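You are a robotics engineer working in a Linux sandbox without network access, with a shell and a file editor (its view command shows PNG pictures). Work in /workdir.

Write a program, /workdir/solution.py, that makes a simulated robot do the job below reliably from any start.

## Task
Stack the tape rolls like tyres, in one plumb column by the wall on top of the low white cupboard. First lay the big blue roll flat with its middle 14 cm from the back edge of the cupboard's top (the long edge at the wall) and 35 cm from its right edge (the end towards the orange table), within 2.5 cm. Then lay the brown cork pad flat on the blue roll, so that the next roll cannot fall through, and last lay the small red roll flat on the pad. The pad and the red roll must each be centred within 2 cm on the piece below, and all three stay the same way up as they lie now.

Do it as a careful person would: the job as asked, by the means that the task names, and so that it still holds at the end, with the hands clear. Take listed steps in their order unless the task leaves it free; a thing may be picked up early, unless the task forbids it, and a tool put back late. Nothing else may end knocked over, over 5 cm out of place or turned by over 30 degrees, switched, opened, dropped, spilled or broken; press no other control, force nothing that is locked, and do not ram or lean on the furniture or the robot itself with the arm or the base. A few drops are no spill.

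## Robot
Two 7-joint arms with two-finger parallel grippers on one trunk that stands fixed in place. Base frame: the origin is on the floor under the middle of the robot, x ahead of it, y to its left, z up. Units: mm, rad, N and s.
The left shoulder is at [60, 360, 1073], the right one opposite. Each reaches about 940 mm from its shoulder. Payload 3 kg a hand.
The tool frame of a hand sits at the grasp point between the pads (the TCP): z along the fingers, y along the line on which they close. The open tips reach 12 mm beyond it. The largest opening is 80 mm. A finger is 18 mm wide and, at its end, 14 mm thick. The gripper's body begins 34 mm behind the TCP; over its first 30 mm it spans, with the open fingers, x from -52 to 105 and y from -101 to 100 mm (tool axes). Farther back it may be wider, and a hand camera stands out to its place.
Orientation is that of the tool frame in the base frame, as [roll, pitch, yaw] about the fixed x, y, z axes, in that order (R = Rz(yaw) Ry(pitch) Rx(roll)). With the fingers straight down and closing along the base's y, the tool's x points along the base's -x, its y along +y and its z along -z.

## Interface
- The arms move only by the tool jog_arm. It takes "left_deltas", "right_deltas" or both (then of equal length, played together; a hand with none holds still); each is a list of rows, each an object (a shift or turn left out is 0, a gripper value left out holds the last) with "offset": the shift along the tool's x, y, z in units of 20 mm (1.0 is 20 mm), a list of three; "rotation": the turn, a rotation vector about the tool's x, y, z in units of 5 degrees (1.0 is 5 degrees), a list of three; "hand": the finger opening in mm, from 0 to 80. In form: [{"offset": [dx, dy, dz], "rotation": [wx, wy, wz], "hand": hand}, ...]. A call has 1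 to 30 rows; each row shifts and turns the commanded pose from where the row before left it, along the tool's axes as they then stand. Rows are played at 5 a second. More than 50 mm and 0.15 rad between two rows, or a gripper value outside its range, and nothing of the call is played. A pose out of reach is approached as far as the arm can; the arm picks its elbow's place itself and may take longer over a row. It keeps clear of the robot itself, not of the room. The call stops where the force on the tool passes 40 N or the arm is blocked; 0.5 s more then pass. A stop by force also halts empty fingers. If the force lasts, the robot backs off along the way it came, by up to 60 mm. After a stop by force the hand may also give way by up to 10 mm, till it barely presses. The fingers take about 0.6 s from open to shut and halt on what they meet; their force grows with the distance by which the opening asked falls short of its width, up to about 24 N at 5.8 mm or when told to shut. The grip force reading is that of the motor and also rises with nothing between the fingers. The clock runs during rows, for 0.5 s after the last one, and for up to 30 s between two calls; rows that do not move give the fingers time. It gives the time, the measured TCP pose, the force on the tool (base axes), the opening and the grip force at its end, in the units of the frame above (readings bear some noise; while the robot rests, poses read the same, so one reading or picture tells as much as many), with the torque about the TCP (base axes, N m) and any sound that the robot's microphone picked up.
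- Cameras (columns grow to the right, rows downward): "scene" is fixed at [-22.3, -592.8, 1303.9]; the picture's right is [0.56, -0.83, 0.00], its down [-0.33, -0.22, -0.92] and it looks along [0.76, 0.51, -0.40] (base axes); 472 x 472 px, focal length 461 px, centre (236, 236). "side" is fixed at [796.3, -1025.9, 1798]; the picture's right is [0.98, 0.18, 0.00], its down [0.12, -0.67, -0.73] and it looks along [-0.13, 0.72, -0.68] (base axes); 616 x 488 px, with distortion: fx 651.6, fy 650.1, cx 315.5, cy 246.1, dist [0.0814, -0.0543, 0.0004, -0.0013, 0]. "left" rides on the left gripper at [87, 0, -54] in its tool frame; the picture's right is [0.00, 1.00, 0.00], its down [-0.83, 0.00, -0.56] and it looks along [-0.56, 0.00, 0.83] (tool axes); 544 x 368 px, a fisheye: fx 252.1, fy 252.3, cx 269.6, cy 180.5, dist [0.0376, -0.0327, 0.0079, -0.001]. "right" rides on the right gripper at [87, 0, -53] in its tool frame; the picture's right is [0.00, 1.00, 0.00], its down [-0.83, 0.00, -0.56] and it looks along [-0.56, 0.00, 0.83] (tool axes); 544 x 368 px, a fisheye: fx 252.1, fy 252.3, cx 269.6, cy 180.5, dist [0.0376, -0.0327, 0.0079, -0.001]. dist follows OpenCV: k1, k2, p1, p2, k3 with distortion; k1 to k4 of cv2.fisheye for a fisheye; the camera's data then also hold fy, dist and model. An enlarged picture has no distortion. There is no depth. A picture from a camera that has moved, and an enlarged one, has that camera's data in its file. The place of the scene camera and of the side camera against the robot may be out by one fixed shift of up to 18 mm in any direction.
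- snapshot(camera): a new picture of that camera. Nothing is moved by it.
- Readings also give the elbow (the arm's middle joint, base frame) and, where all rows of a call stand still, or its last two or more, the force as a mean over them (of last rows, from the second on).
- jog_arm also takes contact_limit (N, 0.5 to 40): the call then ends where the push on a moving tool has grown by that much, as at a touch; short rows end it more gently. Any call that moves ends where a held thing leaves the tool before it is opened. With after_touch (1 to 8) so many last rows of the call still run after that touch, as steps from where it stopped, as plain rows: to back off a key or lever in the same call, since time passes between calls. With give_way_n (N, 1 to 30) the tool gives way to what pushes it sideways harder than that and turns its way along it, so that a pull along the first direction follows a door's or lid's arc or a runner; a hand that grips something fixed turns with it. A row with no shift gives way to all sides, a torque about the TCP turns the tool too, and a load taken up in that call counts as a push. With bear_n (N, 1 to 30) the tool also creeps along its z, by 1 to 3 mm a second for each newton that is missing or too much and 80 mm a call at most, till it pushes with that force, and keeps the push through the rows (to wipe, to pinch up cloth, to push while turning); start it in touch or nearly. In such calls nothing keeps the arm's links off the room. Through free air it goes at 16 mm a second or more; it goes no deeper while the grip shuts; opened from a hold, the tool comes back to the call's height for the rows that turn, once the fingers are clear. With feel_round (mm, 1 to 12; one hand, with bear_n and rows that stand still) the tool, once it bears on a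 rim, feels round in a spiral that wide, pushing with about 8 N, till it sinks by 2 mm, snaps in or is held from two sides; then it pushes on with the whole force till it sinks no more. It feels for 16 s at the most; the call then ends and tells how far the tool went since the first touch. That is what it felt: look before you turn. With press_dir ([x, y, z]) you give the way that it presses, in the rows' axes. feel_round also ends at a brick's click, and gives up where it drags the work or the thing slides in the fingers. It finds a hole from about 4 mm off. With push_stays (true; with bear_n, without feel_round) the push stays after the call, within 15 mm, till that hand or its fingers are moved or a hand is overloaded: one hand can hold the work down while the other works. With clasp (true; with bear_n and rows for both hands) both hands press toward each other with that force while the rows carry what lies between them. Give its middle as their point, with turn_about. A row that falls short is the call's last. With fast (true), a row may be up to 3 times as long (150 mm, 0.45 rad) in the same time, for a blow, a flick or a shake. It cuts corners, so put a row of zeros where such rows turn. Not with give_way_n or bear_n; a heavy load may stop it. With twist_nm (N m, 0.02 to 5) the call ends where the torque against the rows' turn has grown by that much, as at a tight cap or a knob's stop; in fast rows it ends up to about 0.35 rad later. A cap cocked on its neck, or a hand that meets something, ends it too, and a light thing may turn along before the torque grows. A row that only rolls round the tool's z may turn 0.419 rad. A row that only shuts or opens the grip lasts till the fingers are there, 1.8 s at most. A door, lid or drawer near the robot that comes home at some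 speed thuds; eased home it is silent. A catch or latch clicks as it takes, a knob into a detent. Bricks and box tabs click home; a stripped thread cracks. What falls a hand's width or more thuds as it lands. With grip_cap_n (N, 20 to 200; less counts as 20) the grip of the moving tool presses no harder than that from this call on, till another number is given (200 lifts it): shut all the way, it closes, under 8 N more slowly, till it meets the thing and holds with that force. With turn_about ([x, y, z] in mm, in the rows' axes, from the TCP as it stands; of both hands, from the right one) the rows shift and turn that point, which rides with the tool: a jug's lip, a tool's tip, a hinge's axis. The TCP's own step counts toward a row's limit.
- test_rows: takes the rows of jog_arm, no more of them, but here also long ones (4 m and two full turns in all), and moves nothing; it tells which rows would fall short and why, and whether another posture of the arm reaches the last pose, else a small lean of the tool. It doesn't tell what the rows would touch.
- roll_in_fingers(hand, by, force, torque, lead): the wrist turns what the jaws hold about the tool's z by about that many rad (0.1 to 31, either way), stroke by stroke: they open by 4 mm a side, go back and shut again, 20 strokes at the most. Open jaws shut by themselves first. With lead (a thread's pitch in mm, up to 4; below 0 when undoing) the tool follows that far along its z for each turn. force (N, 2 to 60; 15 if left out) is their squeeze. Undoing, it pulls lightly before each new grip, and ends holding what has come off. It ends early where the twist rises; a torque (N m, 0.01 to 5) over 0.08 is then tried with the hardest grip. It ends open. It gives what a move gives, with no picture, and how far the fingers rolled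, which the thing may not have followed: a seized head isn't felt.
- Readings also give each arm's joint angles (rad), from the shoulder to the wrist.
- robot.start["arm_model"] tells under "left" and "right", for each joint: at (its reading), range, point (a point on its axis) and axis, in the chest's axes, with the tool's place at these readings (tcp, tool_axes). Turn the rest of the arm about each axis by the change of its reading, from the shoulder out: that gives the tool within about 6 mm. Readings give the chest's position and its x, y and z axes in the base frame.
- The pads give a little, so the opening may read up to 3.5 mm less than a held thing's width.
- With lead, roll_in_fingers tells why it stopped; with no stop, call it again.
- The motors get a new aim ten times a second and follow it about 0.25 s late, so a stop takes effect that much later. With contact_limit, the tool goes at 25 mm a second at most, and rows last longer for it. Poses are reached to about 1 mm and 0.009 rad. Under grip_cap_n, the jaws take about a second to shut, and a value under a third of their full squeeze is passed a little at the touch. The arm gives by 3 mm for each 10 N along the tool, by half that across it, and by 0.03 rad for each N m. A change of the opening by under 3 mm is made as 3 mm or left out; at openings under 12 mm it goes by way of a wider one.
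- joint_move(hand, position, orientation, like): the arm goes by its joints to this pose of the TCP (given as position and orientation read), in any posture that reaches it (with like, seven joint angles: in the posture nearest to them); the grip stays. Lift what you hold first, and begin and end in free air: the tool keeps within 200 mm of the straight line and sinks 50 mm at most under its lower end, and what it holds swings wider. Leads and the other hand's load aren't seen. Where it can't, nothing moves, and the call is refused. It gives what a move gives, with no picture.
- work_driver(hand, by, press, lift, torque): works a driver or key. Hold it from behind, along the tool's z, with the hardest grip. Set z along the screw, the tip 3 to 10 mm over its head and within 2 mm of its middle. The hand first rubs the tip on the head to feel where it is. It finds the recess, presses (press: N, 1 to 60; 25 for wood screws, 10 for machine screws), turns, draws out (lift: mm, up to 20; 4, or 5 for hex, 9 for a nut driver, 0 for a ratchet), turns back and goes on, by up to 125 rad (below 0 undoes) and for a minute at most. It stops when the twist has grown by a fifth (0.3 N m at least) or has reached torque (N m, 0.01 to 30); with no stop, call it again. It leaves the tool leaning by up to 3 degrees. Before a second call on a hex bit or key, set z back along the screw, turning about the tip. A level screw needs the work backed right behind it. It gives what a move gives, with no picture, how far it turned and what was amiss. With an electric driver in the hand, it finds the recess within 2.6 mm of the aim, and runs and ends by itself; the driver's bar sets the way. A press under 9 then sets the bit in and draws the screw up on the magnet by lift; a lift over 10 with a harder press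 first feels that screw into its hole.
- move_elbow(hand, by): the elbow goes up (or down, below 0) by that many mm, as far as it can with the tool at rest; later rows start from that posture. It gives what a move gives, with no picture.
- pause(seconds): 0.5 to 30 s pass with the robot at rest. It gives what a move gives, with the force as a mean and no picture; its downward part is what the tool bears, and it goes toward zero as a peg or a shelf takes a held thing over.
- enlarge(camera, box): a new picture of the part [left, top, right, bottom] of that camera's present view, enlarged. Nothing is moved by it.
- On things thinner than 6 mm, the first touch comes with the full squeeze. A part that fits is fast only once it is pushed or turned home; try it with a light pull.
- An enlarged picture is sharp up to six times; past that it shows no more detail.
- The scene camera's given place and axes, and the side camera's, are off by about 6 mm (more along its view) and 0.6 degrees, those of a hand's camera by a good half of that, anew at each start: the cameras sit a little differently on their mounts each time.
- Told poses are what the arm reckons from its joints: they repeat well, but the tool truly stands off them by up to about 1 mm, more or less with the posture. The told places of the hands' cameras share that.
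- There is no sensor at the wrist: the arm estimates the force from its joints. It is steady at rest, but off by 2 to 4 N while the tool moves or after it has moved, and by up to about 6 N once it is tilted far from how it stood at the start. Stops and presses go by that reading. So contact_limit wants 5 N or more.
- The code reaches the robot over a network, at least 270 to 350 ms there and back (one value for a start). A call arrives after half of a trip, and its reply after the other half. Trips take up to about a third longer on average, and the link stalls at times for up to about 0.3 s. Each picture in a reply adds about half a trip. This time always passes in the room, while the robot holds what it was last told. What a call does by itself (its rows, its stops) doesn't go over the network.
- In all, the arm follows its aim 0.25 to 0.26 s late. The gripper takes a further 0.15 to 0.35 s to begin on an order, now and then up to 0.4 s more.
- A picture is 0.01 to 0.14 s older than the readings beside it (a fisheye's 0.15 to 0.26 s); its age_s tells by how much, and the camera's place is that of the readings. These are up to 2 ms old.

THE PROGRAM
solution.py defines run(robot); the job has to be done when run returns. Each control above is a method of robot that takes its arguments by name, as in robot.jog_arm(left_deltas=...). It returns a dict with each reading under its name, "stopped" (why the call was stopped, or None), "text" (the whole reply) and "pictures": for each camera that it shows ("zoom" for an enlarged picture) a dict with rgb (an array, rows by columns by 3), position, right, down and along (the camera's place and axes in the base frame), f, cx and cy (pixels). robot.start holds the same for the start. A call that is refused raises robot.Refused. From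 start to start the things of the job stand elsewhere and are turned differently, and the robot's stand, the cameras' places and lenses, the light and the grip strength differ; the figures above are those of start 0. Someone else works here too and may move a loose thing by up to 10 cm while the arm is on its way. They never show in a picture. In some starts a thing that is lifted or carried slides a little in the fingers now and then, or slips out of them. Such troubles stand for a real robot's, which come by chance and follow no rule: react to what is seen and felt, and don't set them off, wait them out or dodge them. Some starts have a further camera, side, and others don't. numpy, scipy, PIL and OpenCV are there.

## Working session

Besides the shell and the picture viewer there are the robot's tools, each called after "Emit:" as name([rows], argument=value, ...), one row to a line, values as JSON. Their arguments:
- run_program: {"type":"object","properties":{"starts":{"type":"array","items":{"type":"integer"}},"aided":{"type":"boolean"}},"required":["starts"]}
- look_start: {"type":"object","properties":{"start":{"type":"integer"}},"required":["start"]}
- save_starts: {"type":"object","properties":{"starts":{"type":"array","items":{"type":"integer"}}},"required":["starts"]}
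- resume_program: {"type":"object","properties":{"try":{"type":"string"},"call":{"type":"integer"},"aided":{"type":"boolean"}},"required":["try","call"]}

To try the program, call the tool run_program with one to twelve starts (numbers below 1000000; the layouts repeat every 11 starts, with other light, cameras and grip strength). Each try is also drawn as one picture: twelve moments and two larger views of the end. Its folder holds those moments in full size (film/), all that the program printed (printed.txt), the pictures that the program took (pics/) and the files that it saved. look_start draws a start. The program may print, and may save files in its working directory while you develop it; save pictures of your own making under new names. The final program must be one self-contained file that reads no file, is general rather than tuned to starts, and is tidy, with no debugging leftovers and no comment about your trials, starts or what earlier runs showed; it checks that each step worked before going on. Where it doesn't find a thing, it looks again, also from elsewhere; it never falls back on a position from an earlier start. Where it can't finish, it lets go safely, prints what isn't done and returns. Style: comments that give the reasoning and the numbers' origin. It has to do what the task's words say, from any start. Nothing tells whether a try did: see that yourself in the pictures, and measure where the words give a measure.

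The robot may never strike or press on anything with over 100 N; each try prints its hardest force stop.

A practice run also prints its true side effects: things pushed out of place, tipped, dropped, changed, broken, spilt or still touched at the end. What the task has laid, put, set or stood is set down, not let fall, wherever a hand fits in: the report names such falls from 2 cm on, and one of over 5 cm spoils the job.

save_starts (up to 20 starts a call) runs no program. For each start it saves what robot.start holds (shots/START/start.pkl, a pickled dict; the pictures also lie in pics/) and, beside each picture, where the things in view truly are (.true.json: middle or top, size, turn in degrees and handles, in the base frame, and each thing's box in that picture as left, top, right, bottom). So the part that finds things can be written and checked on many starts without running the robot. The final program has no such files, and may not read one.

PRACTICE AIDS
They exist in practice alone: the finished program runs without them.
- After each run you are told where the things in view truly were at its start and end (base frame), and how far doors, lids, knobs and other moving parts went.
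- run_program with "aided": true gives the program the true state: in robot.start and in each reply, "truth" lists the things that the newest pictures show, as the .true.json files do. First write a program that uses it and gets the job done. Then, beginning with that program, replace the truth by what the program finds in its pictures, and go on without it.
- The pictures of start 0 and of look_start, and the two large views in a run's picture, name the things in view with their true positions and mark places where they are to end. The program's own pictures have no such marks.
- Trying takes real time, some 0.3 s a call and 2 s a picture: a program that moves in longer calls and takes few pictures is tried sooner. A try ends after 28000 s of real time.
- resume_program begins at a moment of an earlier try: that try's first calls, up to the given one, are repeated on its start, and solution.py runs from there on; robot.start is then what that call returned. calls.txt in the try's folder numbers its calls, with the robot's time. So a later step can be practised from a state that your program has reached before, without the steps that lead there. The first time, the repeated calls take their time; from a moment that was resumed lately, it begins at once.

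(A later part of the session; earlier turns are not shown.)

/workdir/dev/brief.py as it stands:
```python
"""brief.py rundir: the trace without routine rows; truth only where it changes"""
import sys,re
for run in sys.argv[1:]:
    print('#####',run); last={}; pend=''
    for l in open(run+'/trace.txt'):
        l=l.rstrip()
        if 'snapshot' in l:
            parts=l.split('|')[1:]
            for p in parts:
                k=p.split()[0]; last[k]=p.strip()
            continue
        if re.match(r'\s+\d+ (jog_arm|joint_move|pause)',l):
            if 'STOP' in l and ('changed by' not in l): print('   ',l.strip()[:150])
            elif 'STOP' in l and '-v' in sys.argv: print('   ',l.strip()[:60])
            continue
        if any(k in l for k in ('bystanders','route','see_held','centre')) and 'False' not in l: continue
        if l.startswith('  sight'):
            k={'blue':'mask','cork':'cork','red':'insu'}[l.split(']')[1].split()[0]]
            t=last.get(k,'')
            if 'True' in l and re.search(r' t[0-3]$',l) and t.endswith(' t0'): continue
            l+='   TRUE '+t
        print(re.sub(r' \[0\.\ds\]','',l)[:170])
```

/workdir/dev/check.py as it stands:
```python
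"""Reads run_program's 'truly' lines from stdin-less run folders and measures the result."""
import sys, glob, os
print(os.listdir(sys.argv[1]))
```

Emit:
run_program(starts=[74,78,79,80,81,82,83,84,85,86,87,88])

```text
start 74: the program ran to its end; ended at 184 s after 100 calls; force stops 0; side effects: none; picture: runs/021_start74/film.png
truly, at the start (base frame, mm): masking tape middle [346.0, -351.0, 812.0], turned -88.0 degrees; cupboard top top [448.0, -60.0, 800.0], turned -90.0 degrees; cork pad middle [519.0, -239.0, 809.0], turned -76.0 degrees; insulating tape middle [328.0, -148.0, 809.0], turned -131.0 degrees; square plywood template middle [375.0, 130.0, 802.0], turned -97.0 degrees; top left parts cabinet drawer middle [551.0, -644.0, 1008.0], slid to 0.0 (shut 0.0, open 125.0); rubber stamp middle [548.0, -380.0, 839.0], turned -90.0 degrees; second left parts cabinet drawer middle [551.0, -644.0, 935.0], slid to 0.0 (shut 0.0, open 125.0); third left parts cabinet drawer middle [551.0, -644.0, 862.0], slid to 0.0 (shut 0.0, open 125.0); top second parts cabinet drawer middle [551.0, -741.0, 1008.0], slid to 0.0 (shut 0.0, open 125.0); second second parts cabinet drawer middle [551.0, -741.0, 935.0], slid to 0.0 (shut 0.0, open 125.0); blue paper square middle [360.0, -690.0, 760.0], its own corners [[283.0, -598.0, 760.0], [268.0, -767.0, 761.0], [437.0, -782.0, 761.0], [452.0, -613.0, 760.0]], 100% lying open; bottom left parts cabinet drawer middle [551.0, -644.0, 789.0], slid to 0.0 (shut 0.0, open 125.0)
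truly, at the end (base frame, mm): masking tape middle [511.0, -107.0, 812.0], turned -63.0 degrees; cupboard top top [448.0, -60.0, 800.0], turned -90.0 degrees; cork pad middle [509.0, -109.0, 834.0], turned -31.0 degrees; insulating tape middle [509.0, -109.0, 852.0], turned -131.0 degrees; rubber stamp middle [548.0, -380.0, 839.0], turned -90.0 degrees; top left parts cabinet drawer middle [551.0, -644.0, 1008.0], slid to 0.0 (shut 0.0, open 125.0); second left parts cabinet drawer middle [551.0, -644.0, 935.0], slid to 0.0 (shut 0.0, open 125.0)
truly, parts that move: top left parts cabinet drawer slides from 0 (shut) to 125 (open) mm: 0 at the start, 0 to 0 on the way, 0 at the end; second left parts cabinet drawer slides from 0 (shut) to 125 (open) mm: 0 at the start, 0 to 0 on the way, 0 at the end; third left parts cabinet drawer slides from 0 (shut) to 125 (open) mm: 0 at the start, 0 to 0 on the way, 0 at the end; top second parts cabinet drawer slides from 0 (shut) to 125 (open) mm: 0 at the start, 0 to 0 on the way, 0 at the end; second second parts cabinet drawer slides from 0 (shut) to 125 (open) mm: 0 at the start, 0 to 0 on the way, 0 at the end; bottom left parts cabinet drawer slides from 0 (shut) to 125 (open) mm: 0 at the start, 0 to 0 on the way, 0 at the end; top third parts cabinet drawer slides from 0 (shut) to 125 (open) mm: 0 at the start, 0 to 0 on the way, 0 at the end; right cupboard door turns from 0 (shut) to 108 (open) degrees: 0 at the start, 0 to 0 on the way, 0 at the end
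Done: the blue roll, the cork pad and the red roll stand in one column.
steps: ['blue', 'cork', 'red', 'red']

start 78: the program ran to its end; ended at 154 s after 83 calls; force stops 0; side effects: none; picture: runs/021_start78/film.png
truly, at the start (base frame, mm): masking tape middle [334.0, -367.0, 812.0], turned -16.0 degrees; cupboard top top [448.0, -60.0, 800.0], turned -90.0 degrees; cork pad middle [352.0, -86.0, 809.0], turned 95.0 degrees; insulating tape middle [449.0, -238.0, 809.0], turned 153.0 degrees; top left parts cabinet drawer middle [551.0, -644.0, 1008.0], slid to 0.0 (shut 0.0, open 125.0); square plywood template middle [375.0, 84.0, 802.0], turned -97.0 degrees; second left parts cabinet drawer middle [551.0, -644.0, 935.0], slid to 0.0 (shut 0.0, open 125.0); rubber stamp middle [548.0, -380.0, 839.0], turned -90.0 degrees; third left parts cabinet drawer middle [551.0, -644.0, 862.0], slid to 0.0 (shut 0.0, open 125.0); top second parts cabinet drawer middle [551.0, -741.0, 1008.0], slid to 0.0 (shut 0.0, open 125.0); second second parts cabinet drawer middle [551.0, -741.0, 935.0], slid to 0.0 (shut 0.0, open 125.0); bottom left parts cabinet drawer middle [551.0, -644.0, 789.0], slid to 0.0 (shut 0.0, open 125.0); third second parts cabinet drawer middle [551.0, -741.0, 862.0], slid to 0.0 (shut 0.0, open 125.0); blue paper square middle [360.0, -690.0, 760.0], its own corners [[283.0, -598.0, 760.0], [268.0, -767.0, 761.0], [437.0, -782.0, 761.0], [452.0, -613.0, 760.0]], 100% lying open; top third parts cabinet drawer middle [551.0, -838.0, 1008.0], slid to 0.0 (shut 0.0, open 125.0); bottom second parts cabinet drawer middle [551.0, -741.0, 789.0], slid to 0.0 (shut 0.0, open 125.0)
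truly, at the end (base frame, mm): masking tape middle [507.0, -109.0, 812.0], turned -38.0 degrees; cupboard top top [448.0, -60.0, 800.0], turned -90.0 degrees; cork pad middle [507.0, -110.0, 834.0], turned 95.0 degrees; insulating tape middle [507.0, -111.0, 852.0], turned 152.0 degrees; rubber stamp middle [548.0, -380.0, 839.0], turned -90.0 degrees; top left parts cabinet drawer middle [551.0, -644.0, 1008.0], slid to 0.0 (shut 0.0, open 125.0); second left parts cabinet drawer middle [551.0, -644.0, 935.0], slid to 0.0 (shut 0.0, open 125.0)
truly, parts that move: top left parts cabinet drawer slides from 0 (shut) to 125 (open) mm: 0 at the start, 0 to 0 on the way, 0 at the end; second left parts cabinet drawer slides from 0 (shut) to 125 (open) mm: 0 at the start, 0 to 0 on the way, 0 at the end; third left parts cabinet drawer slides from 0 (shut) to 125 (open) mm: 0 at the start, 0 to 0 on the way, 0 at the end; top second parts cabinet drawer slides from 0 (shut) to 125 (open) mm: 0 at the start, 0 to 0 on the way, 0 at the end; second second parts cabinet drawer slides from 0 (shut) to 125 (open) mm: 0 at the start, 0 to 0 on the way, 0 at the end; bottom left parts cabinet drawer slides from 0 (shut) to 125 (open) mm: 0 at the start, 0 to 0 on the way, 0 at the end; third second parts cabinet drawer slides from 0 (shut) to 125 (open) mm: 0 at the start, 0 to 0 on the way, 0 at the end; top third parts cabinet drawer slides from 0 (shut) to 125 (open) mm: 0 at the start, 0 to 0 on the way, 0 at the end
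Done: the blue roll, the cork pad and the red roll stand in one column.
steps: ['blue', 'cork', 'red']

start 79: the program ran to its end; ended at 147 s after 80 calls; force stops 0; side effects: none; picture: runs/021_start79/film.png
truly, at the start (base frame, mm): masking tape middle [516.0, -364.0, 812.0], turned 176.0 degrees; cupboard top top [648.0, -60.0, 800.0], turned -90.0 degrees; cork pad middle [582.0, -68.0, 809.0], turned 178.0 degrees; insulating tape middle [664.0, -261.0, 809.0], turned -3.0 degrees; square plywood template middle [575.0, 96.0, 802.0], turned -97.0 degrees; chequered paper square middle [355.0, -695.0, 760.0], its own corners [[264.0, -616.0, 761.0], [276.0, -786.0, 760.0], [446.0, -774.0, 760.0], [434.0, -604.0, 760.0]], 100% lying open; rubber stamp middle [748.0, -380.0, 839.0], turned -90.0 degrees
truly, at the end (base frame, mm): masking tape middle [712.0, -115.0, 812.0], turned 174.0 degrees; cupboard top top [648.0, -60.0, 800.0], turned -90.0 degrees; cork pad middle [712.0, -114.0, 834.0], turned 177.0 degrees; insulating tape middle [713.0, -115.0, 852.0], turned -3.0 degrees; rubber stamp middle [748.0, -380.0, 839.0], turned -90.0 degrees; top left parts cabinet drawer middle [751.0, -644.0, 1008.0], slid to 0.0 (shut 0.0, open 125.0); second left parts cabinet drawer middle [751.0, -644.0, 935.0], slid to 0.0 (shut 0.0, open 125.0)
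truly, parts that move: top left parts cabinet drawer slides from 0 (shut) to 125 (open) mm: 0 at the start, 0 to 0 on the way, 0 at the end; second left parts cabinet drawer slides from 0 (shut) to 125 (open) mm: 0 at the start, 0 to 0 on the way, 0 at the end; third left parts cabinet drawer slides from 0 (shut) to 125 (open) mm: 0 at the start, 0 to 0 on the way, 0 at the end; bottom left parts cabinet drawer slides from 0 (shut) to 125 (open) mm: 0 at the start, 0 to 0 on the way, 0 at the end; third second parts cabinet drawer slides from 0 (shut) to 125 (open) mm: 0 at the start, 0 to 0 on the way, 0 at the end; bottom second parts cabinet drawer slides from 0 (shut) to 125 (open) mm: 0 at the start, 0 to 0 on the way, 0 at the end; second second parts cabinet drawer slides from 0 (shut) to 125 (open) mm: 0 at the start, 0 to 0 on the way, 0 at the end; top second parts cabinet drawer slides from 0 (shut) to 125 (open) mm: 0 at the start, 0 to 0 on the way, 0 at the end
Done: the blue roll, the cork pad and the red roll stand in one column.
steps: ['blue', 'cork', 'red']

start 80: the program ran to its end; ended at 153 s after 83 calls; force stops 0; side effects: none; picture: runs/021_start80/film.png
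truly, at the start (base frame, mm): masking tape middle [368.0, -418.0, 812.0], turned -90.0 degrees; cupboard top top [448.0, -60.0, 800.0], turned -90.0 degrees; cork pad middle [415.0, -289.0, 809.0], turned 24.0 degrees; insulating tape middle [330.0, -171.0, 809.0], turned 127.0 degrees; rubber stamp middle [548.0, -380.0, 839.0], turned -90.0 degrees; top left parts cabinet drawer middle [551.0, -644.0, 1008.0], slid to 0.0 (shut 0.0, open 125.0); square plywood template middle [375.0, 57.0, 802.0], turned -97.0 degrees; second left parts cabinet drawer middle [551.0, -644.0, 935.0], slid to 0.0 (shut 0.0, open 125.0); third left parts cabinet drawer middle [551.0, -644.0, 862.0], slid to 0.0 (shut 0.0, open 125.0); bottom left parts cabinet drawer middle [551.0, -644.0, 789.0], slid to 0.0 (shut 0.0, open 125.0); top second parts cabinet drawer middle [551.0, -741.0, 1008.0], slid to 0.0 (shut 0.0, open 125.0); second second parts cabinet drawer middle [551.0, -741.0, 935.0], slid to 0.0 (shut 0.0, open 125.0); blue paper square middle [360.0, -690.0, 760.0], its own corners [[283.0, -598.0, 760.0], [268.0, -767.0, 761.0], [437.0, -782.0, 761.0], [452.0, -613.0, 760.0]], 100% lying open; third second parts cabinet drawer middle [551.0, -741.0, 862.0], slid to 0.0 (shut 0.0, open 125.0); bottom second parts cabinet drawer middle [551.0, -741.0, 789.0], slid to 0.0 (shut 0.0, open 125.0); top third parts cabinet drawer middle [551.0, -838.0, 1008.0], slid to 0.0 (shut 0.0, open 125.0)
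truly, at the end (base frame, mm): masking tape middle [510.0, -109.0, 812.0], turned -113.0 degrees; cupboard top top [448.0, -60.0, 800.0], turned -90.0 degrees; cork pad middle [510.0, -109.0, 834.0], turned 24.0 degrees; insulating tape middle [512.0, -109.0, 852.0], turned 130.0 degrees; rubber stamp middle [548.0, -380.0, 839.0], turned -90.0 degrees; top left parts cabinet drawer middle [551.0, -644.0, 1008.0], slid to 0.0 (shut 0.0, open 125.0); second left parts cabinet drawer middle [551.0, -644.0, 935.0], slid to 0.0 (shut 0.0, open 125.0)
truly, parts that move: top left parts cabinet drawer slides from 0 (shut) to 125 (open) mm: 0 at the start, 0 to 0 on the way, 0 at the end; second left parts cabinet drawer slides from 0 (shut) to 125 (open) mm: 0 at the start, 0 to 0 on the way, 0 at the end; third left parts cabinet drawer slides from 0 (shut) to 125 (open) mm: 0 at the start, 0 to 0 on the way, 0 at the end; bottom left parts cabinet drawer slides from 0 (shut) to 125 (open) mm: 0 at the start, 0 to 0 on the way, 0 at the end; top second parts cabinet drawer slides from 0 (shut) to 125 (open) mm: 0 at the start, 0 to 0 on the way, 0 at the end; second second parts cabinet drawer slides from 0 (shut) to 125 (open) mm: 0 at the start, 0 to 0 on the way, 0 at the end; third second parts cabinet drawer slides from 0 (shut) to 125 (open) mm: 0 at the start, 0 to 0 on the way, 0 at the end; bottom second parts cabinet drawer slides from 0 (shut) to 125 (open) mm: 0 at the start, 0 to 0 on the way, 0 at the end
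Done: the blue roll, the cork pad and the red roll stand in one column.
steps: ['blue', 'cork', 'red']

start 81: the program ran to its end; ended at 206 s after 111 calls; force stops 0; side effects: none; picture: runs/021_start81/film.png
truly, at the start (base frame, mm): masking tape middle [375.0, -392.0, 812.0], turned -4.0 degrees; cupboard top top [448.0, -110.0, 800.0], turned -90.0 degrees; cork pad middle [389.0, -257.0, 809.0], turned -76.0 degrees; insulating tape middle [362.0, -94.0, 809.0], turned -54.0 degrees; top left parts cabinet drawer middle [551.0, -694.0, 1008.0], slid to 0.0 (shut 0.0, open 125.0); rubber stamp middle [548.0, -430.0, 839.0], turned -90.0 degrees; second left parts cabinet drawer middle [551.0, -694.0, 935.0], slid to 0.0 (shut 0.0, open 125.0); square plywood template middle [375.0, 72.0, 802.0], turned -97.0 degrees; third left parts cabinet drawer middle [551.0, -694.0, 862.0], slid to 0.0 (shut 0.0, open 125.0); top second parts cabinet drawer middle [551.0, -792.0, 1008.0], slid to 0.0 (shut 0.0, open 125.0); second second parts cabinet drawer middle [551.0, -792.0, 935.0], slid to 0.0 (shut 0.0, open 125.0); bottom left parts cabinet drawer middle [551.0, -694.0, 789.0], slid to 0.0 (shut 0.0, open 125.0); third second parts cabinet drawer middle [551.0, -792.0, 862.0], slid to 0.0 (shut 0.0, open 125.0); blue paper square middle [360.0, -740.0, 760.0], its own corners [[283.0, -648.0, 760.0], [268.0, -817.0, 761.0], [437.0, -832.0, 761.0], [452.0, -663.0, 760.0]], 100% lying open; top third parts cabinet drawer middle [551.0, -889.0, 1008.0], slid to 0.0 (shut 0.0, open 125.0)
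truly, at the end (base frame, mm): masking tape middle [508.0, -159.0, 812.0], turned 0.0 degrees; cupboard top top [448.0, -110.0, 800.0], turned -90.0 degrees; cork pad middle [508.0, -159.0, 834.0], turned -99.0 degrees; insulating tape middle [508.0, -159.0, 852.0], turned -55.0 degrees; rubber stamp middle [548.0, -430.0, 839.0], turned -90.0 degrees; top left parts cabinet drawer middle [551.0, -694.0, 1008.0], slid to 0.0 (shut 0.0, open 125.0); second left parts cabinet drawer middle [551.0, -694.0, 935.0], slid to 0.0 (shut 0.0, open 125.0)
truly, parts that move: top left parts cabinet drawer slides from 0 (shut) to 125 (open) mm: 0 at the start, 0 to 0 on the way, 0 at the end; second left parts cabinet drawer slides from 0 (shut) to 125 (open) mm: 0 at the start, 0 to 0 on the way, 0 at the end; third left parts cabinet drawer slides from 0 (shut) to 125 (open) mm: 0 at the start, 0 to 0 on the way, 0 at the end; top second parts cabinet drawer slides from 0 (shut) to 125 (open) mm: 0 at the start, 0 to 0 on the way, 0 at the end; second second parts cabinet drawer slides from 0 (shut) to 125 (open) mm: 0 at the start, 0 to 0 on the way, 0 at the end; bottom left parts cabinet drawer slides from 0 (shut) to 125 (open) mm: 0 at the start, 0 to 0 on the way, 0 at the end; third second parts cabinet drawer slides from 0 (shut) to 125 (open) mm: 0 at the start, 0 to 0 on the way, 0 at the end; top third parts cabinet drawer slides from 0 (shut) to 125 (open) mm: 0 at the start, 0 to 0 on the way, 0 at the end
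Done: the blue roll, the cork pad and the red roll stand in one column.
steps: ['blue', 'blue', 'blue', 'cork', 'red']

start 82: the program ran to its end; ended at 138 s after 78 calls; force stops 0; side effects: none; picture: runs/021_start82/film.png
truly, at the start (base frame, mm): masking tape middle [514.0, -139.0, 812.0], turned 1.0 degrees; cupboard top top [448.0, -60.0, 800.0], turned -90.0 degrees; cork pad middle [345.0, -64.0, 809.0], turned -114.0 degrees; insulating tape middle [450.0, 71.0, 809.0], turned 97.0 degrees; rubber stamp middle [548.0, -380.0, 839.0], turned -90.0 degrees; top left parts cabinet drawer middle [551.0, -645.0, 1008.0], slid to 0.0 (shut 0.0, open 125.0); second left parts cabinet drawer middle [551.0, -645.0, 935.0], slid to 0.0 (shut 0.0, open 125.0); square plywood template middle [343.0, 235.0, 802.0], turned -97.0 degrees; third left parts cabinet drawer middle [551.0, -645.0, 862.0], slid to 0.0 (shut 0.0, open 125.0); top second parts cabinet drawer middle [551.0, -742.0, 1008.0], slid to 0.0 (shut 0.0, open 125.0); second second parts cabinet drawer middle [551.0, -742.0, 935.0], slid to 0.0 (shut 0.0, open 125.0); bottom left parts cabinet drawer middle [551.0, -645.0, 789.0], slid to 0.0 (shut 0.0, open 125.0)
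truly, at the end (base frame, mm): masking tape middle [506.0, -110.0, 812.0], turned 0.0 degrees; cupboard top top [448.0, -60.0, 800.0], turned -90.0 degrees; cork pad middle [506.0, -110.0, 834.0], turned -137.0 degrees; insulating tape middle [507.0, -110.0, 852.0], turned 97.0 degrees; rubber stamp middle [548.0, -380.0, 839.0], turned -90.0 degrees; top left parts cabinet drawer middle [551.0, -645.0, 1008.0], slid to 0.0 (shut 0.0, open 125.0); second left parts cabinet drawer middle [551.0, -645.0, 935.0], slid to 0.0 (shut 0.0, open 125.0)
truly, parts that move: top left parts cabinet drawer slides from 0 (shut) to 125 (open) mm: 0 at the start, 0 to 0 on the way, 0 at the end; second left parts cabinet drawer slides from 0 (shut) to 125 (open) mm: 0 at the start, 0 to 0 on the way, 0 at the end; third left parts cabinet drawer slides from 0 (shut) to 125 (open) mm: 0 at the start, 0 to 0 on the way, 0 at the end; top second parts cabinet drawer slides from 0 (shut) to 125 (open) mm: 0 at the start, 0 to 0 on the way, 0 at the end; second second parts cabinet drawer slides from 0 (shut) to 125 (open) mm: 0 at the start, 0 to 0 on the way, 0 at the end; bottom left parts cabinet drawer slides from 0 (shut) to 125 (open) mm: 0 at the start, 0 to 0 on the way, 0 at the end; right cupboard door turns from 0 (shut) to 108 (open) degrees: 0 at the start, 0 to 0 on the way, 0 at the end; left cupboard door turns from 0 (shut) to 108 (open) degrees: 0 at the start, 0 to 0 on the way, 0 at the end
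Done: the blue roll, the cork pad and the red roll stand in one column.
steps: ['blue', 'cork', 'red']

start 83: the program ran to its end; ended at 143 s after 80 calls; force stops 0; side effects: none; picture: runs/021_start83/film.png
truly, at the start (base frame, mm): masking tape middle [400.0, -342.0, 812.0], turned 90.0 degrees; cupboard top top [498.0, -60.0, 800.0], turned -90.0 degrees; cork pad middle [436.0, -167.0, 809.0], turned 118.0 degrees; insulating tape middle [360.0, -55.0, 809.0], turned -72.0 degrees; top left parts cabinet drawer middle [601.0, -644.0, 1008.0], slid to 0.0 (shut 0.0, open 125.0); square plywood template middle [425.0, 174.0, 802.0], turned -97.0 degrees; second left parts cabinet drawer middle [601.0, -644.0, 935.0], slid to 0.0 (shut 0.0, open 125.0); rubber stamp middle [598.0, -380.0, 839.0], turned -90.0 degrees; third left parts cabinet drawer middle [601.0, -644.0, 862.0], slid to 0.0 (shut 0.0, open 125.0); top second parts cabinet drawer middle [601.0, -741.0, 1008.0], slid to 0.0 (shut 0.0, open 125.0); second second parts cabinet drawer middle [601.0, -741.0, 935.0], slid to 0.0 (shut 0.0, open 125.0); blue paper square middle [410.0, -690.0, 760.0], its own corners [[333.0, -598.0, 760.0], [318.0, -767.0, 761.0], [487.0, -782.0, 761.0], [502.0, -613.0, 760.0]], 100% lying open; bottom left parts cabinet drawer middle [601.0, -644.0, 789.0], slid to 0.0 (shut 0.0, open 125.0); third second parts cabinet drawer middle [601.0, -741.0, 862.0], slid to 0.0 (shut 0.0, open 125.0); chequered paper square middle [205.0, -695.0, 760.0], its own corners [[114.0, -616.0, 761.0], [126.0, -786.0, 760.0], [296.0, -774.0, 760.0], [284.0, -604.0, 760.0]], 100% lying open; top third parts cabinet drawer middle [601.0, -838.0, 1008.0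], slid to 0.0 (shut 0.0, open 125.0)
truly, at the end (base frame, mm): masking tape middle [557.0, -106.0, 812.0], turned 90.0 degrees; cupboard top top [498.0, -60.0, 800.0], turned -90.0 degrees; cork pad middle [557.0, -107.0, 834.0], turned 141.0 degrees; insulating tape middle [558.0, -107.0, 852.0], turned -73.0 degrees; rubber stamp middle [598.0, -380.0, 839.0], turned -90.0 degrees; top left parts cabinet drawer middle [601.0, -644.0, 1008.0], slid to 0.0 (shut 0.0, open 125.0); second left parts cabinet drawer middle [601.0, -644.0, 935.0], slid to 0.0 (shut 0.0, open 125.0)
truly, parts that move: top left parts cabinet drawer slides from 0 (shut) to 125 (open) mm: 0 at the start, 0 to 0 on the way, 0 at the end; second left parts cabinet drawer slides from 0 (shut) to 125 (open) mm: 0 at the start, 0 to 0 on the way, 0 at the end; third left parts cabinet drawer slides from 0 (shut) to 125 (open) mm: 0 at the start, 0 to 0 on the way, 0 at the end; top second parts cabinet drawer slides from 0 (shut) to 125 (open) mm: 0 at the start, 0 to 0 on the way, 0 at the end; second second parts cabinet drawer slides from 0 (shut) to 125 (open) mm: 0 at the start, 0 to 0 on the way, 0 at the end; bottom left parts cabinet drawer slides from 0 (shut) to 125 (open) mm: 0 at the start, 0 to 0 on the way, 0 at the end; third second parts cabinet drawer slides from 0 (shut) to 125 (open) mm: 0 at the start, 0 to 0 on the way, 0 at the end; top third parts cabinet drawer slides from 0 (shut) to 125 (open) mm: 0 at the start, 0 to 0 on the way, 0 at the end
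Done: the blue roll, the cork pad and the red roll stand in one column.
steps: ['blue', 'cork', 'red']

start 84: the program ran to its end; ended at 147 s after 78 calls; force stops 0; side effects: none; picture: runs/021_start84/film.png
truly, at the start (base frame, mm): masking tape middle [477.0, -228.0, 812.0], turned -8.0 degrees; cupboard top top [448.0, -110.0, 800.0], turned -90.0 degrees; cork pad middle [370.0, -54.0, 809.0], turned 92.0 degrees; insulating tape middle [357.0, 44.0, 809.0], turned -21.0 degrees; rubber stamp middle [548.0, -430.0, 839.0], turned -90.0 degrees; square plywood template middle [342.0, 185.0, 802.0], turned -97.0 degrees; top left parts cabinet drawer middle [551.0, -694.0, 1008.0], slid to 0.0 (shut 0.0, open 125.0); second left parts cabinet drawer middle [551.0, -694.0, 935.0], slid to 0.0 (shut 0.0, open 125.0); third left parts cabinet drawer middle [551.0, -694.0, 862.0], slid to 0.0 (shut 0.0, open 125.0); bottom left parts cabinet drawer middle [551.0, -694.0, 789.0], slid to 0.0 (shut 0.0, open 125.0); top second parts cabinet drawer middle [551.0, -792.0, 1008.0], slid to 0.0 (shut 0.0, open 125.0)
truly, at the end (base frame, mm): masking tape middle [510.0, -163.0, 812.0], turned -6.0 degrees; cupboard top top [448.0, -110.0, 800.0], turned -90.0 degrees; cork pad middle [510.0, -163.0, 834.0], turned 92.0 degrees; insulating tape middle [510.0, -163.0, 852.0], turned -44.0 degrees; rubber stamp middle [548.0, -430.0, 839.0], turned -90.0 degrees; top left parts cabinet drawer middle [551.0, -694.0, 1008.0], slid to 0.0 (shut 0.0, open 125.0); second left parts cabinet drawer middle [551.0, -694.0, 935.0], slid to 0.0 (shut 0.0, open 125.0)
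truly, parts that move: top left parts cabinet drawer slides from 0 (shut) to 125 (open) mm: 0 at the start, 0 to 0 on the way, 0 at the end; second left parts cabinet drawer slides from 0 (shut) to 125 (open) mm: 0 at the start, 0 to 0 on the way, 0 at the end; third left parts cabinet drawer slides from 0 (shut) to 125 (open) mm: 0 at the start, 0 to 0 on the way, 0 at the end; bottom left parts cabinet drawer slides from 0 (shut) to 125 (open) mm: 0 at the start, 0 to 0 on the way, 0 at the end; top second parts cabinet drawer slides from 0 (shut) to 125 (open) mm: 0 at the start, 0 to 0 on the way, 0 at the end; left cupboard door turns from 0 (shut) to 108 (open) degrees: 0 at the start, 0 to 0 on the way, 0 at the end
Done: the blue roll, the cork pad and the red roll stand in one column.
steps: ['blue', 'cork', 'red']

start 85: the program ran to its end; ended at 156 s after 83 calls; force stops 0; side effects: none; picture: runs/021_start85/film.png
truly, at the start (base frame, mm): masking tape middle [346.0, -351.0, 812.0], turned -88.0 degrees; cupboard top top [448.0, -60.0, 800.0], turned -90.0 degrees; cork pad middle [519.0, -239.0, 809.0], turned -76.0 degrees; insulating tape middle [328.0, -148.0, 809.0], turned -131.0 degrees; top left parts cabinet drawer middle [551.0, -644.0, 1008.0], slid to 0.0 (shut 0.0, open 125.0); second left parts cabinet drawer middle [551.0, -644.0, 935.0], slid to 0.0 (shut 0.0, open 125.0); top second parts cabinet drawer middle [551.0, -741.0, 1008.0], slid to 0.0 (shut 0.0, open 125.0); third left parts cabinet drawer middle [551.0, -644.0, 862.0], slid to 0.0 (shut 0.0, open 125.0); square plywood template middle [375.0, 130.0, 802.0], turned -97.0 degrees; second second parts cabinet drawer middle [551.0, -741.0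, 935.0], slid to 0.0 (shut 0.0, open 125.0); rubber stamp middle [548.0, -380.0, 839.0], turned -90.0 degrees; third second parts cabinet drawer middle [551.0, -741.0, 862.0], slid to 0.0 (shut 0.0, open 125.0); top third parts cabinet drawer middle [551.0, -838.0, 1008.0], slid to 0.0 (shut 0.0, open 125.0); bottom left parts cabinet drawer middle [551.0, -644.0, 789.0], slid to 0.0 (shut 0.0, open 125.0); blue paper square middle [360.0, -690.0, 760.0], its own corners [[283.0, -598.0, 760.0], [268.0, -767.0, 761.0], [437.0, -782.0, 761.0], [452.0, -613.0, 760.0]], 100% lying open; second third parts cabinet drawer middle [551.0, -838.0, 935.0], slid to 0.0 (shut 0.0, open 125.0)
truly, at the end (base frame, mm): masking tape middle [512.0, -114.0, 812.0], turned -86.0 degrees; cupboard top top [448.0, -60.0, 800.0], turned -90.0 degrees; cork pad middle [513.0, -114.0, 834.0], turned -31.0 degrees; insulating tape middle [514.0, -114.0, 852.0], turned -131.0 degrees; rubber stamp middle [548.0, -380.0, 839.0], turned -90.0 degrees; top left parts cabinet drawer middle [551.0, -644.0, 1008.0], slid to 0.0 (shut 0.0, open 125.0); second left parts cabinet drawer middle [551.0, -644.0, 935.0], slid to 0.0 (shut 0.0, open 125.0)
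truly, parts that move: top left parts cabinet drawer slides from 0 (shut) to 125 (open) mm: 0 at the start, 0 to 0 on the way, 0 at the end; second left parts cabinet drawer slides from 0 (shut) to 125 (open) mm: 0 at the start, 0 to 0 on the way, 0 at the end; top second parts cabinet drawer slides from 0 (shut) to 125 (open) mm: 0 at the start, 0 to 0 on the way, 0 at the end; third left parts cabinet drawer slides from 0 (shut) to 125 (open) mm: 0 at the start, 0 to 0 on the way, 0 at the end; second second parts cabinet drawer slides from 0 (shut) to 125 (open) mm: 0 at the start, 0 to 0 on the way, 0 at the end; third second parts cabinet drawer slides from 0 (shut) to 125 (open) mm: 0 at the start, 0 to 0 on the way, 0 at the end; top third parts cabinet drawer slides from 0 (shut) to 125 (open) mm: 0 at the start, 0 to 0 on the way, 0 at the end; bottom left parts cabinet drawer slides from 0 (shut) to 125 (open) mm: 0 at the start, 0 to 0 on the way, 0 at the end
Done: the blue roll, the cork pad and the red roll stand in one column.
steps: ['blue', 'cork', 'red']

start 86: the program ran to its end; ended at 147 s after 80 calls; force stops 0; side effects: none; picture: runs/021_start86/film.png
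truly, at the start (base frame, mm): masking tape middle [483.0, -464.0, 812.0], turned 89.0 degrees; cupboard top top [498.0, -110.0, 800.0], turned -90.0 degrees; cork pad middle [422.0, -317.0, 809.0], turned -108.0 degrees; insulating tape middle [408.0, -114.0, 809.0], turned -170.0 degrees; square plywood template middle [425.0, 23.0, 802.0], turned -97.0 degrees; rubber stamp middle [598.0, -430.0, 839.0], turned -90.0 degrees; top left parts cabinet drawer middle [601.0, -694.0, 1008.0], slid to 0.0 (shut 0.0, open 125.0); second left parts cabinet drawer middle [601.0, -694.0, 935.0], slid to 0.0 (shut 0.0, open 125.0); third left parts cabinet drawer middle [601.0, -694.0, 862.0], slid to 0.0 (shut 0.0, open 125.0)
truly, at the end (base frame, mm): masking tape middle [559.0, -161.0, 812.0], turned 90.0 degrees; cupboard top top [498.0, -110.0, 800.0], turned -90.0 degrees; cork pad middle [560.0, -161.0, 834.0], turned -108.0 degrees; insulating tape middle [561.0, -160.0, 852.0], turned 168.0 degrees; rubber stamp middle [598.0, -430.0, 839.0], turned -90.0 degrees; top left parts cabinet drawer middle [601.0, -694.0, 1008.0], slid to 0.0 (shut 0.0, open 125.0); second left parts cabinet drawer middle [601.0, -694.0, 935.0], slid to 0.0 (shut 0.0, open 125.0)
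truly, parts that move: top left parts cabinet drawer slides from 0 (shut) to 125 (open) mm: 0 at the start, 0 to 0 on the way, 0 at the end; second left parts cabinet drawer slides from 0 (shut) to 125 (open) mm: 0 at the start, 0 to 0 on the way, 0 at the end; third left parts cabinet drawer slides from 0 (shut) to 125 (open) mm: 0 at the start, 0 to 0 on the way, 0 at the end; bottom left parts cabinet drawer slides from 0 (shut) to 125 (open) mm: 0 at the start, 0 to 0 on the way, 0 at the end; third second parts cabinet drawer slides from 0 (shut) to 125 (open) mm: 0 at the start, 0 to 0 on the way, 0 at the end; bottom second parts cabinet drawer slides from 0 (shut) to 125 (open) mm: 0 at the start, 0 to 0 on the way, 0 at the end; second second parts cabinet drawer slides from 0 (shut) to 125 (open) mm: 0 at the start, 0 to 0 on the way, 0 at the end; top second parts cabinet drawer slides from 0 (shut) to 125 (open) mm: 0 at the start, 0 to 0 on the way, 0 at the end
Done: the blue roll, the cork pad and the red roll stand in one column.
steps: ['blue', 'cork', 'red']

start 87: the program ran to its end; ended at 161 s after 88 calls; force stops 0; side effects: none; picture: runs/021_start87/film.png
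truly, at the start (base frame, mm): masking tape middle [444.0, -246.0, 812.0], turned -20.0 degrees; cupboard top top [448.0, -60.0, 800.0], turned -90.0 degrees; cork pad middle [322.0, -240.0, 809.0], turned 95.0 degrees; insulating tape middle [372.0, -107.0, 809.0], turned -17.0 degrees; top left parts cabinet drawer middle [551.0, -645.0, 1008.0], slid to 0.0 (shut 0.0, open 125.0); second left parts cabinet drawer middle [551.0, -645.0, 935.0], slid to 0.0 (shut 0.0, open 125.0); third left parts cabinet drawer middle [551.0, -645.0, 862.0], slid to 0.0 (shut 0.0, open 125.0); rubber stamp middle [548.0, -380.0, 839.0], turned -90.0 degrees; top second parts cabinet drawer middle [551.0, -742.0, 1008.0], slid to 0.0 (shut 0.0, open 125.0); square plywood template middle [375.0, 111.0, 802.0], turned -97.0 degrees; second second parts cabinet drawer middle [551.0, -742.0, 935.0], slid to 0.0 (shut 0.0, open 125.0); bottom left parts cabinet drawer middle [551.0, -645.0, 789.0], slid to 0.0 (shut 0.0, open 125.0); third second parts cabinet drawer middle [551.0, -742.0, 862.0], slid to 0.0 (shut 0.0, open 125.0); blue paper square middle [360.0, -690.0, 760.0], its own corners [[283.0, -598.0, 760.0], [268.0, -767.0, 761.0], [437.0, -782.0, 761.0], [452.0, -613.0, 760.0]], 100% lying open; top third parts cabinet drawer middle [551.0, -839.0, 1008.0], slid to 0.0 (shut 0.0, open 125.0); bottom second parts cabinet drawer middle [551.0, -742.0, 789.0], slid to 0.0 (shut 0.0, open 125.0)
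truly, at the end (base frame, mm): masking tape middle [509.0, -112.0, 812.0], turned -18.0 degrees; cupboard top top [448.0, -60.0, 800.0], turned -90.0 degrees; cork pad middle [509.0, -112.0, 834.0], turned 95.0 degrees; insulating tape middle [510.0, -112.0, 852.0], turned -17.0 degrees; rubber stamp middle [548.0, -380.0, 839.0], turned -90.0 degrees; top left parts cabinet drawer middle [551.0, -645.0, 1008.0], slid to 0.0 (shut 0.0, open 125.0); second left parts cabinet drawer middle [551.0, -645.0, 935.0], slid to 0.0 (shut 0.0, open 125.0)
truly, parts that move: top left parts cabinet drawer slides from 0 (shut) to 125 (open) mm: 0 at the start, 0 to 0 on the way, 0 at the end; second left parts cabinet drawer slides from 0 (shut) to 125 (open) mm: 0 at the start, 0 to 0 on the way, 0 at the end; third left parts cabinet drawer slides from 0 (shut) to 125 (open) mm: 0 at the start, 0 to 0 on the way, 0 at the end; top second parts cabinet drawer slides from 0 (shut) to 125 (open) mm: 0 at the start, 0 to 0 on the way, 0 at the end; second second parts cabinet drawer slides from 0 (shut) to 125 (open) mm: 0 at the start, 0 to 0 on the way, 0 at the end; bottom left parts cabinet drawer slides from 0 (shut) to 125 (open) mm: 0 at the start, 0 to 0 on the way, 0 at the end; third second parts cabinet drawer slides from 0 (shut) to 125 (open) mm: 0 at the start, 0 to 0 on the way, 0 at the end; top third parts cabinet drawer slides from 0 (shut) to 125 (open) mm: 0 at the start, 0 to 0 on the way, 0 at the end
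Done: the blue roll, the cork pad and the red roll stand in one column.
steps: ['blue', 'cork', 'red']

start 88: the program ran to its end; ended at 178 s after 103 calls; force stops 0; side effects: none; picture: runs/021_start88/film.png
truly, at the start (base frame, mm): masking tape middle [651.0, -256.0, 812.0], turned 92.0 degrees; cupboard top top [748.0, -60.0, 800.0], turned -90.0 degrees; cork pad middle [679.0, -129.0, 809.0], turned 161.0 degrees; insulating tape middle [634.0, 15.0, 809.0], turned -59.0 degrees; square plywood template middle [675.0, 164.0, 802.0], turned -97.0 degrees
truly, at the end (base frame, mm): masking tape middle [807.0, -111.0, 812.0], turned 87.0 degrees; cupboard top top [748.0, -60.0, 800.0], turned -90.0 degrees; cork pad middle [808.0, -111.0, 834.0], turned 160.0 degrees; insulating tape middle [807.0, -110.0, 852.0], turned -59.0 degrees; rubber stamp middle [848.0, -380.0, 839.0], turned -90.0 degrees; top left parts cabinet drawer middle [851.0, -645.0, 1008.0], slid to 0.0 (shut 0.0, open 125.0); second left parts cabinet drawer middle [851.0, -645.0, 935.0], slid to 0.0 (shut 0.0, open 125.0)
truly, parts that move: top left parts cabinet drawer slides from 0 (shut) to 125 (open) mm: 0 at the start, 0 to 0 on the way, 0 at the end; second left parts cabinet drawer slides from 0 (shut) to 125 (open) mm: 0 at the start, 0 to 0 on the way, 0 at the end; third left parts cabinet drawer slides from 0 (shut) to 125 (open) mm: 0 at the start, 0 to 0 on the way, 0 at the end; bottom left parts cabinet drawer slides from 0 (shut) to 125 (open) mm: 0 at the start, 0 to 0 on the way, 0 at the end; right cupboard door turns from 0 (shut) to 108 (open) degrees: 0 at the start, 0 to 0 on the way, 0 at the end; bottom second parts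 cabinet drawer slides from 0 (shut) to 125 (open) mm: 0 at the start, 0 to 0 on the way, 0 at the end; left cupboard door turns from 0 (shut) to 108 (open) degrees: 0 at the start, 0 to 0 on the way, 0 at the end
Done: the blue roll, the cork pad and the red roll stand in one column.
steps: ['blue', 'cork', 'red', 'red']
```

```bash
cd /workdir; rm dev/check.py; python3 dev/brief.py runs/021_start74 runs/021_start81 runs/021_start88 | cut -c1-200
```

```text
##### runs/021_start74
  sight red roll True [ 327.1 -148.9  807.6] h0 t0   TRUE 
  sight cork pad True [ 518.  -240.9  806.8] h103 t0   TRUE 
  sight blue roll True [ 343.9 -352.   811.6] h0 t0   TRUE 
  find_top [4.3s] [ 661.6 -452.8  798.1] h2 t0 428.0 802.0 goal [ 511.8 -106.9  810.6]
  next_step ===== blue roll -> [ 511.8 -106.9  810.6]
  plan_lift [ 367.5 -311.1  816.1] h-30 lean0 -> [ 511.8 -106.9  810.6] h23 t0
  sight blue roll True [ 346.4 -351.4  812.5] h-0 t0   TRUE 
  plan_lift [ 370.  -310.5  817. ] h-30 lean0 -> [ 511.8 -106.9  810.6] h23 t0
  sight red roll True [ 326.8 -149.5  807.6] h0 t0   TRUE 
  sight cork pad True [ 517.7 -241.4  807.1] h103 t0   TRUE 
  sight blue roll True [ 509.9 -109.4  810.5] h23 t0   TRUE 
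  next_step ===== cork pad -> [ 509.9 -109.4  832.1]
  plan_lift [ 517.7 -241.4  815.1] h-77 lean0 -> [ 509.9 -109.4  832.1] h149 t0
  sight cork pad True [ 518.8 -239.6  809.3] h104 t0   TRUE 
  plan_lift [ 518.8 -239.6  817.3] h-76 lean0 -> [ 509.9 -109.4  832.1] h149 t0
    53 jog_arm 11 t 98.1 [510.3, -109.1, 857.4] F [-0.9, -4.1, 0.2] w 55.8 q3 0.403 STOP stopped in row 11 (right hand): the held thing left the tool; the
  sight red roll True [ 327.1 -149.3  808.2] h0 t0   TRUE 
  sight cork pad True [ 507.2 -110.2  832.1] h149 t0   TRUE 
  sight blue roll True [ 510.6 -108.6  810.6] h23 t0   TRUE 
  next_step ===== red roll -> [ 507.2 -110.2  850.6]
  plan_lift [ 327.1 -149.3  815.7] h15 lean0 -> [ 507.2 -110.2  850.6] h0 t0
  sight red roll True [ 329.2 -147.5  809.6] h0 t0   TRUE 
  plan_lift [ 329.2 -147.5  817.1] h15 lean0 -> [ 507.2 -110.2  850.6] h0 t0
    70 jog_arm 7 t 130.3 [393.0, -160.3, 835.7] F [-0.6, -0.7, -0.8] w 17.2 q3 0.291 STOP stopped in row 7 (right hand): the held thing left the tool; the
  sight red roll True [ 368.  -159.3  809. ] h0 t0   TRUE 
  sight cork pad True [ 507.3 -110.4  832.4] h149 t0   TRUE 
  sight blue roll True [ 511.  -108.5  810.4] h23 t0   TRUE 
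  next_step ===== red roll -> [ 507.3 -110.4  850.6]
  plan_lift [ 368.  -159.3  816.5] h15 lean0 -> [ 507.3 -110.4  850.6] h0 t0
  sight red roll True [ 369.6 -157.4  809.9] h-0 t0   TRUE 
  plan_lift [ 369.6 -157.4  817.4] h15 lean0 -> [ 507.3 -110.4  850.6] h-0 t0
  sight red roll True [ 507.8 -110.9  851.5] h-0 t0   TRUE 
  sight cork pad True [ 507.3 -110.4  832.4] h149 t0   TRUE 
  sight blue roll True [ 510.6 -108.8  810.8] h23 t0   TRUE 
##### runs/021_start81
  sight red roll True [360.7 -94.6 810.2] h0 t0   TRUE 
  sight cork pad True [ 387.2 -257.7  809.3] h103 t0   TRUE 
  sight blue roll True [ 373.2 -392.5  811.6] h0 t0   TRUE 
  find_top [4.3s] [ 647.4 -510.3  800.3] h0 t0 400.0 798.0 goal [ 507.4 -160.3  812.8]
  next_step ===== blue roll -> [ 507.4 -160.3  812.8]
  plan_lift [ 373.2 -439.7  816.1] h0 lean0 -> [ 507.4 -160.3  812.8] h0 t0
    locate blue roll False
  sight blue roll False [ 373.2 -392.5  811.6] h0 t0   TRUE 
  sight red roll True [361.  -94.9 810.7] h0 t0   TRUE 
  sight cork pad True [ 387.3 -257.6  809.5] h103 t0   TRUE 
  sight [1.0s] blue roll True [ 446.6 -440.9  811.4] h-0 t0   TRUE 
  next_step ===== blue roll -> [ 507.4 -160.3  812.8]
  plan_lift [ 446.6 -488.1  815.9] h-0 lean0 -> [ 507.4 -160.3  812.8] h-0 t0
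  sight blue roll True [ 448.1 -440.4  812.2] h-0 t0   TRUE 
  plan_lift [ 448.1 -487.6  816.7] h-0 lean0 -> [ 507.4 -160.3  812.8] h-0 t0
    35 jog_arm 19 t 64.8 [443.3, -396.7, 853.5] F [1.7, -0.2, 0.8] w 0.0 q3 -0.614 STOP stopped in row 5 (right hand): the held thing left the tool; the c
  sight red roll True [360.8 -94.9 810.8] h0 t0   TRUE 
  sight cork pad True [ 387.2 -257.8  809.9] h103 t0   TRUE 
  sight blue roll True [ 445.  -360.5  811.9] h-0 t0   TRUE 
  next_step ===== blue roll -> [ 507.4 -160.3  812.8]
  plan_lift [ 445.  -407.7  816.4] h-0 lean0 -> [ 507.4 -160.3  812.8] h-0 t0
  sight blue roll True [ 446.9 -360.3  812.3] h-0 t0   TRUE 
  plan_lift [ 446.9 -407.5  816.8] h-0 lean0 -> [ 507.4 -160.3  812.8] h-0 t0
  sight red roll True [360.8 -94.4 810.4] h0 t0   TRUE 
  sight cork pad True [ 387.3 -257.5  809. ] h103 t0   TRUE 
  sight blue roll True [ 505.6 -160.1  812.2] h0 t0   TRUE 
  next_step ===== cork pad -> [ 505.6 -160.1  834.3]
  plan_lift [ 387.3 -257.5  817. ] h103 lean0 -> [ 505.6 -160.1  834.3] h80 t0
  sight cork pad True [ 390.6 -257.5  808.9] h103 t0   TRUE 
  plan_lift [ 390.6 -257.5  816.9] h103 lean0 -> [ 505.6 -160.1  834.3] h80 t0
  sight red roll True [360.8 -94.5 810.4] h0 t0   TRUE 
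  sight cork pad True [ 505.6 -159.4  834. ] h80 t0   TRUE 
  sight blue roll True [ 505.9 -160.3  812.9] h0 t0   TRUE 
  next_step ===== red roll -> [ 505.6 -159.4  852.8]
  plan_lift [360.8 -94.5 817.9] h15 lean0 -> [ 505.6 -159.4  852.8] h0 t0
  sight red roll True [362.3 -95.1 809.4] h-0 t0   TRUE 
  plan_lift [362.3 -95.1 816.9] h15 lean0 -> [ 505.6 -159.4  852.8] h-0 t0
  sight red roll True [ 506.  -159.9  852.4] h-0 t0   TRUE 
  sight cork pad True [ 506.5 -159.4  832.9] h80 t0   TRUE 
  sight blue roll True [ 506.5 -160.1  812.5] h0 t0   TRUE 
##### runs/021_start88
  sight red roll True [636.9  14.2 808.9] h-0 t9   TRUE 
  sight cork pad True [ 679.6 -130.   810.1] h161 t0   TRUE 
  sight blue roll True [ 651.9 -256.8  812.7] h0 t0   TRUE 
  find_top [3.8s] [ 941.9 -464.3  800.2] h-1 t0 394.0 800.0 goal [ 806.8 -112.4  812.7]
  next_step ===== blue roll -> [ 806.8 -112.4  812.7]
  plan_lift [ 651.9 -304.   817.2] h0 lean0 -> [ 806.8 -112.4  812.7] h0 t0
  sight blue roll True [ 727.7 -294.7  812.1] h-0 t0   TRUE 
  plan_lift [ 727.7 -341.9  816.6] h-0 lean0 -> [ 806.8 -112.4  812.7] h-0 t0
  sight blue roll True [ 728.5 -293.4  811.3] h0 t0   TRUE 
  plan_lift [ 728.5 -340.6  815.8] h0 lean0 -> [ 806.8 -112.4  812.7] h0 t0
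  sight red roll True [637.1  15.  808. ] h-0 t11   TRUE 
  sight cork pad True [ 679.9 -129.7  809.1] h161 t0   TRUE 
  sight blue roll True [ 807.4 -113.3  811.9] h0 t0   TRUE 
  next_step ===== cork pad -> [ 807.4 -113.3  834.2]
  plan_lift [ 679.9 -129.7  817.1] h-19 lean0 -> [ 807.4 -113.3  834.2] h161 t0
  sight cork pad True [ 679.6 -130.4  808.2] h160 t0   TRUE 
  plan_lift [ 679.6 -130.4  816.2] h-20 lean0 -> [ 807.4 -113.3  834.2] h160 t0
  sight red roll True [637.   14.4 808.1] h0 t11   TRUE 
  sight cork pad True [ 807.9 -113.2  833.4] h160 t0   TRUE 
  sight blue roll True [ 806.3 -114.   811.9] h0 t0   TRUE 
  next_step ===== red roll -> [ 807.9 -113.2  852.7]
  plan_lift [635.6  14.4 815.5] h30 lean11 -> [ 807.9 -113.2  852.7] h0 t0
  sight red roll True [636.   13.4 808.5] h0 t0   TRUE 
  plan_lift [636.   13.4 816. ] h30 lean0 -> [ 807.9 -113.2  852.7] h0 t0
  sight red roll True [635.7  13.8 808.2] h0 t0   TRUE 
  plan_lift [635.7  13.8 815.7] h30 lean0 -> [ 807.9 -113.2  852.7] h0 t0
    73 jog_arm 9 t 126.8 [655.9, -45.9, 836.6] F [2.3, 0.8, -1.7] w 11.6 q3 0.208 STOP stopped in row 7 (right hand): the held thing left the tool; the co
  sight red roll True [650.8 -27.  808.7] h-0 t0   TRUE 
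  sight cork pad True [ 807.9 -112.9  833.4] h160 t0   TRUE 
  sight blue roll True [ 806.3 -113.8  812.3] h0 t0   TRUE 
  next_step ===== red roll -> [ 807.9 -112.9  852.7]
  plan_lift [650.8 -27.  816.2] h15 lean0 -> [ 807.9 -112.9  852.7] h-0 t0
  sight red roll True [650.6 -28.1 808.5] h0 t0   TRUE 
  plan_lift [650.6 -28.1 816. ] h15 lean0 -> [ 807.9 -112.9  852.7] h0 t0
  sight red roll True [ 807.9 -112.7  852. ] h-0 t0   TRUE 
  sight cork pad True [ 809.5 -113.7  833.3] h160 t0   TRUE 
  sight blue roll True [ 807.  -113.6  812.4] h0 t0   TRUE 
```

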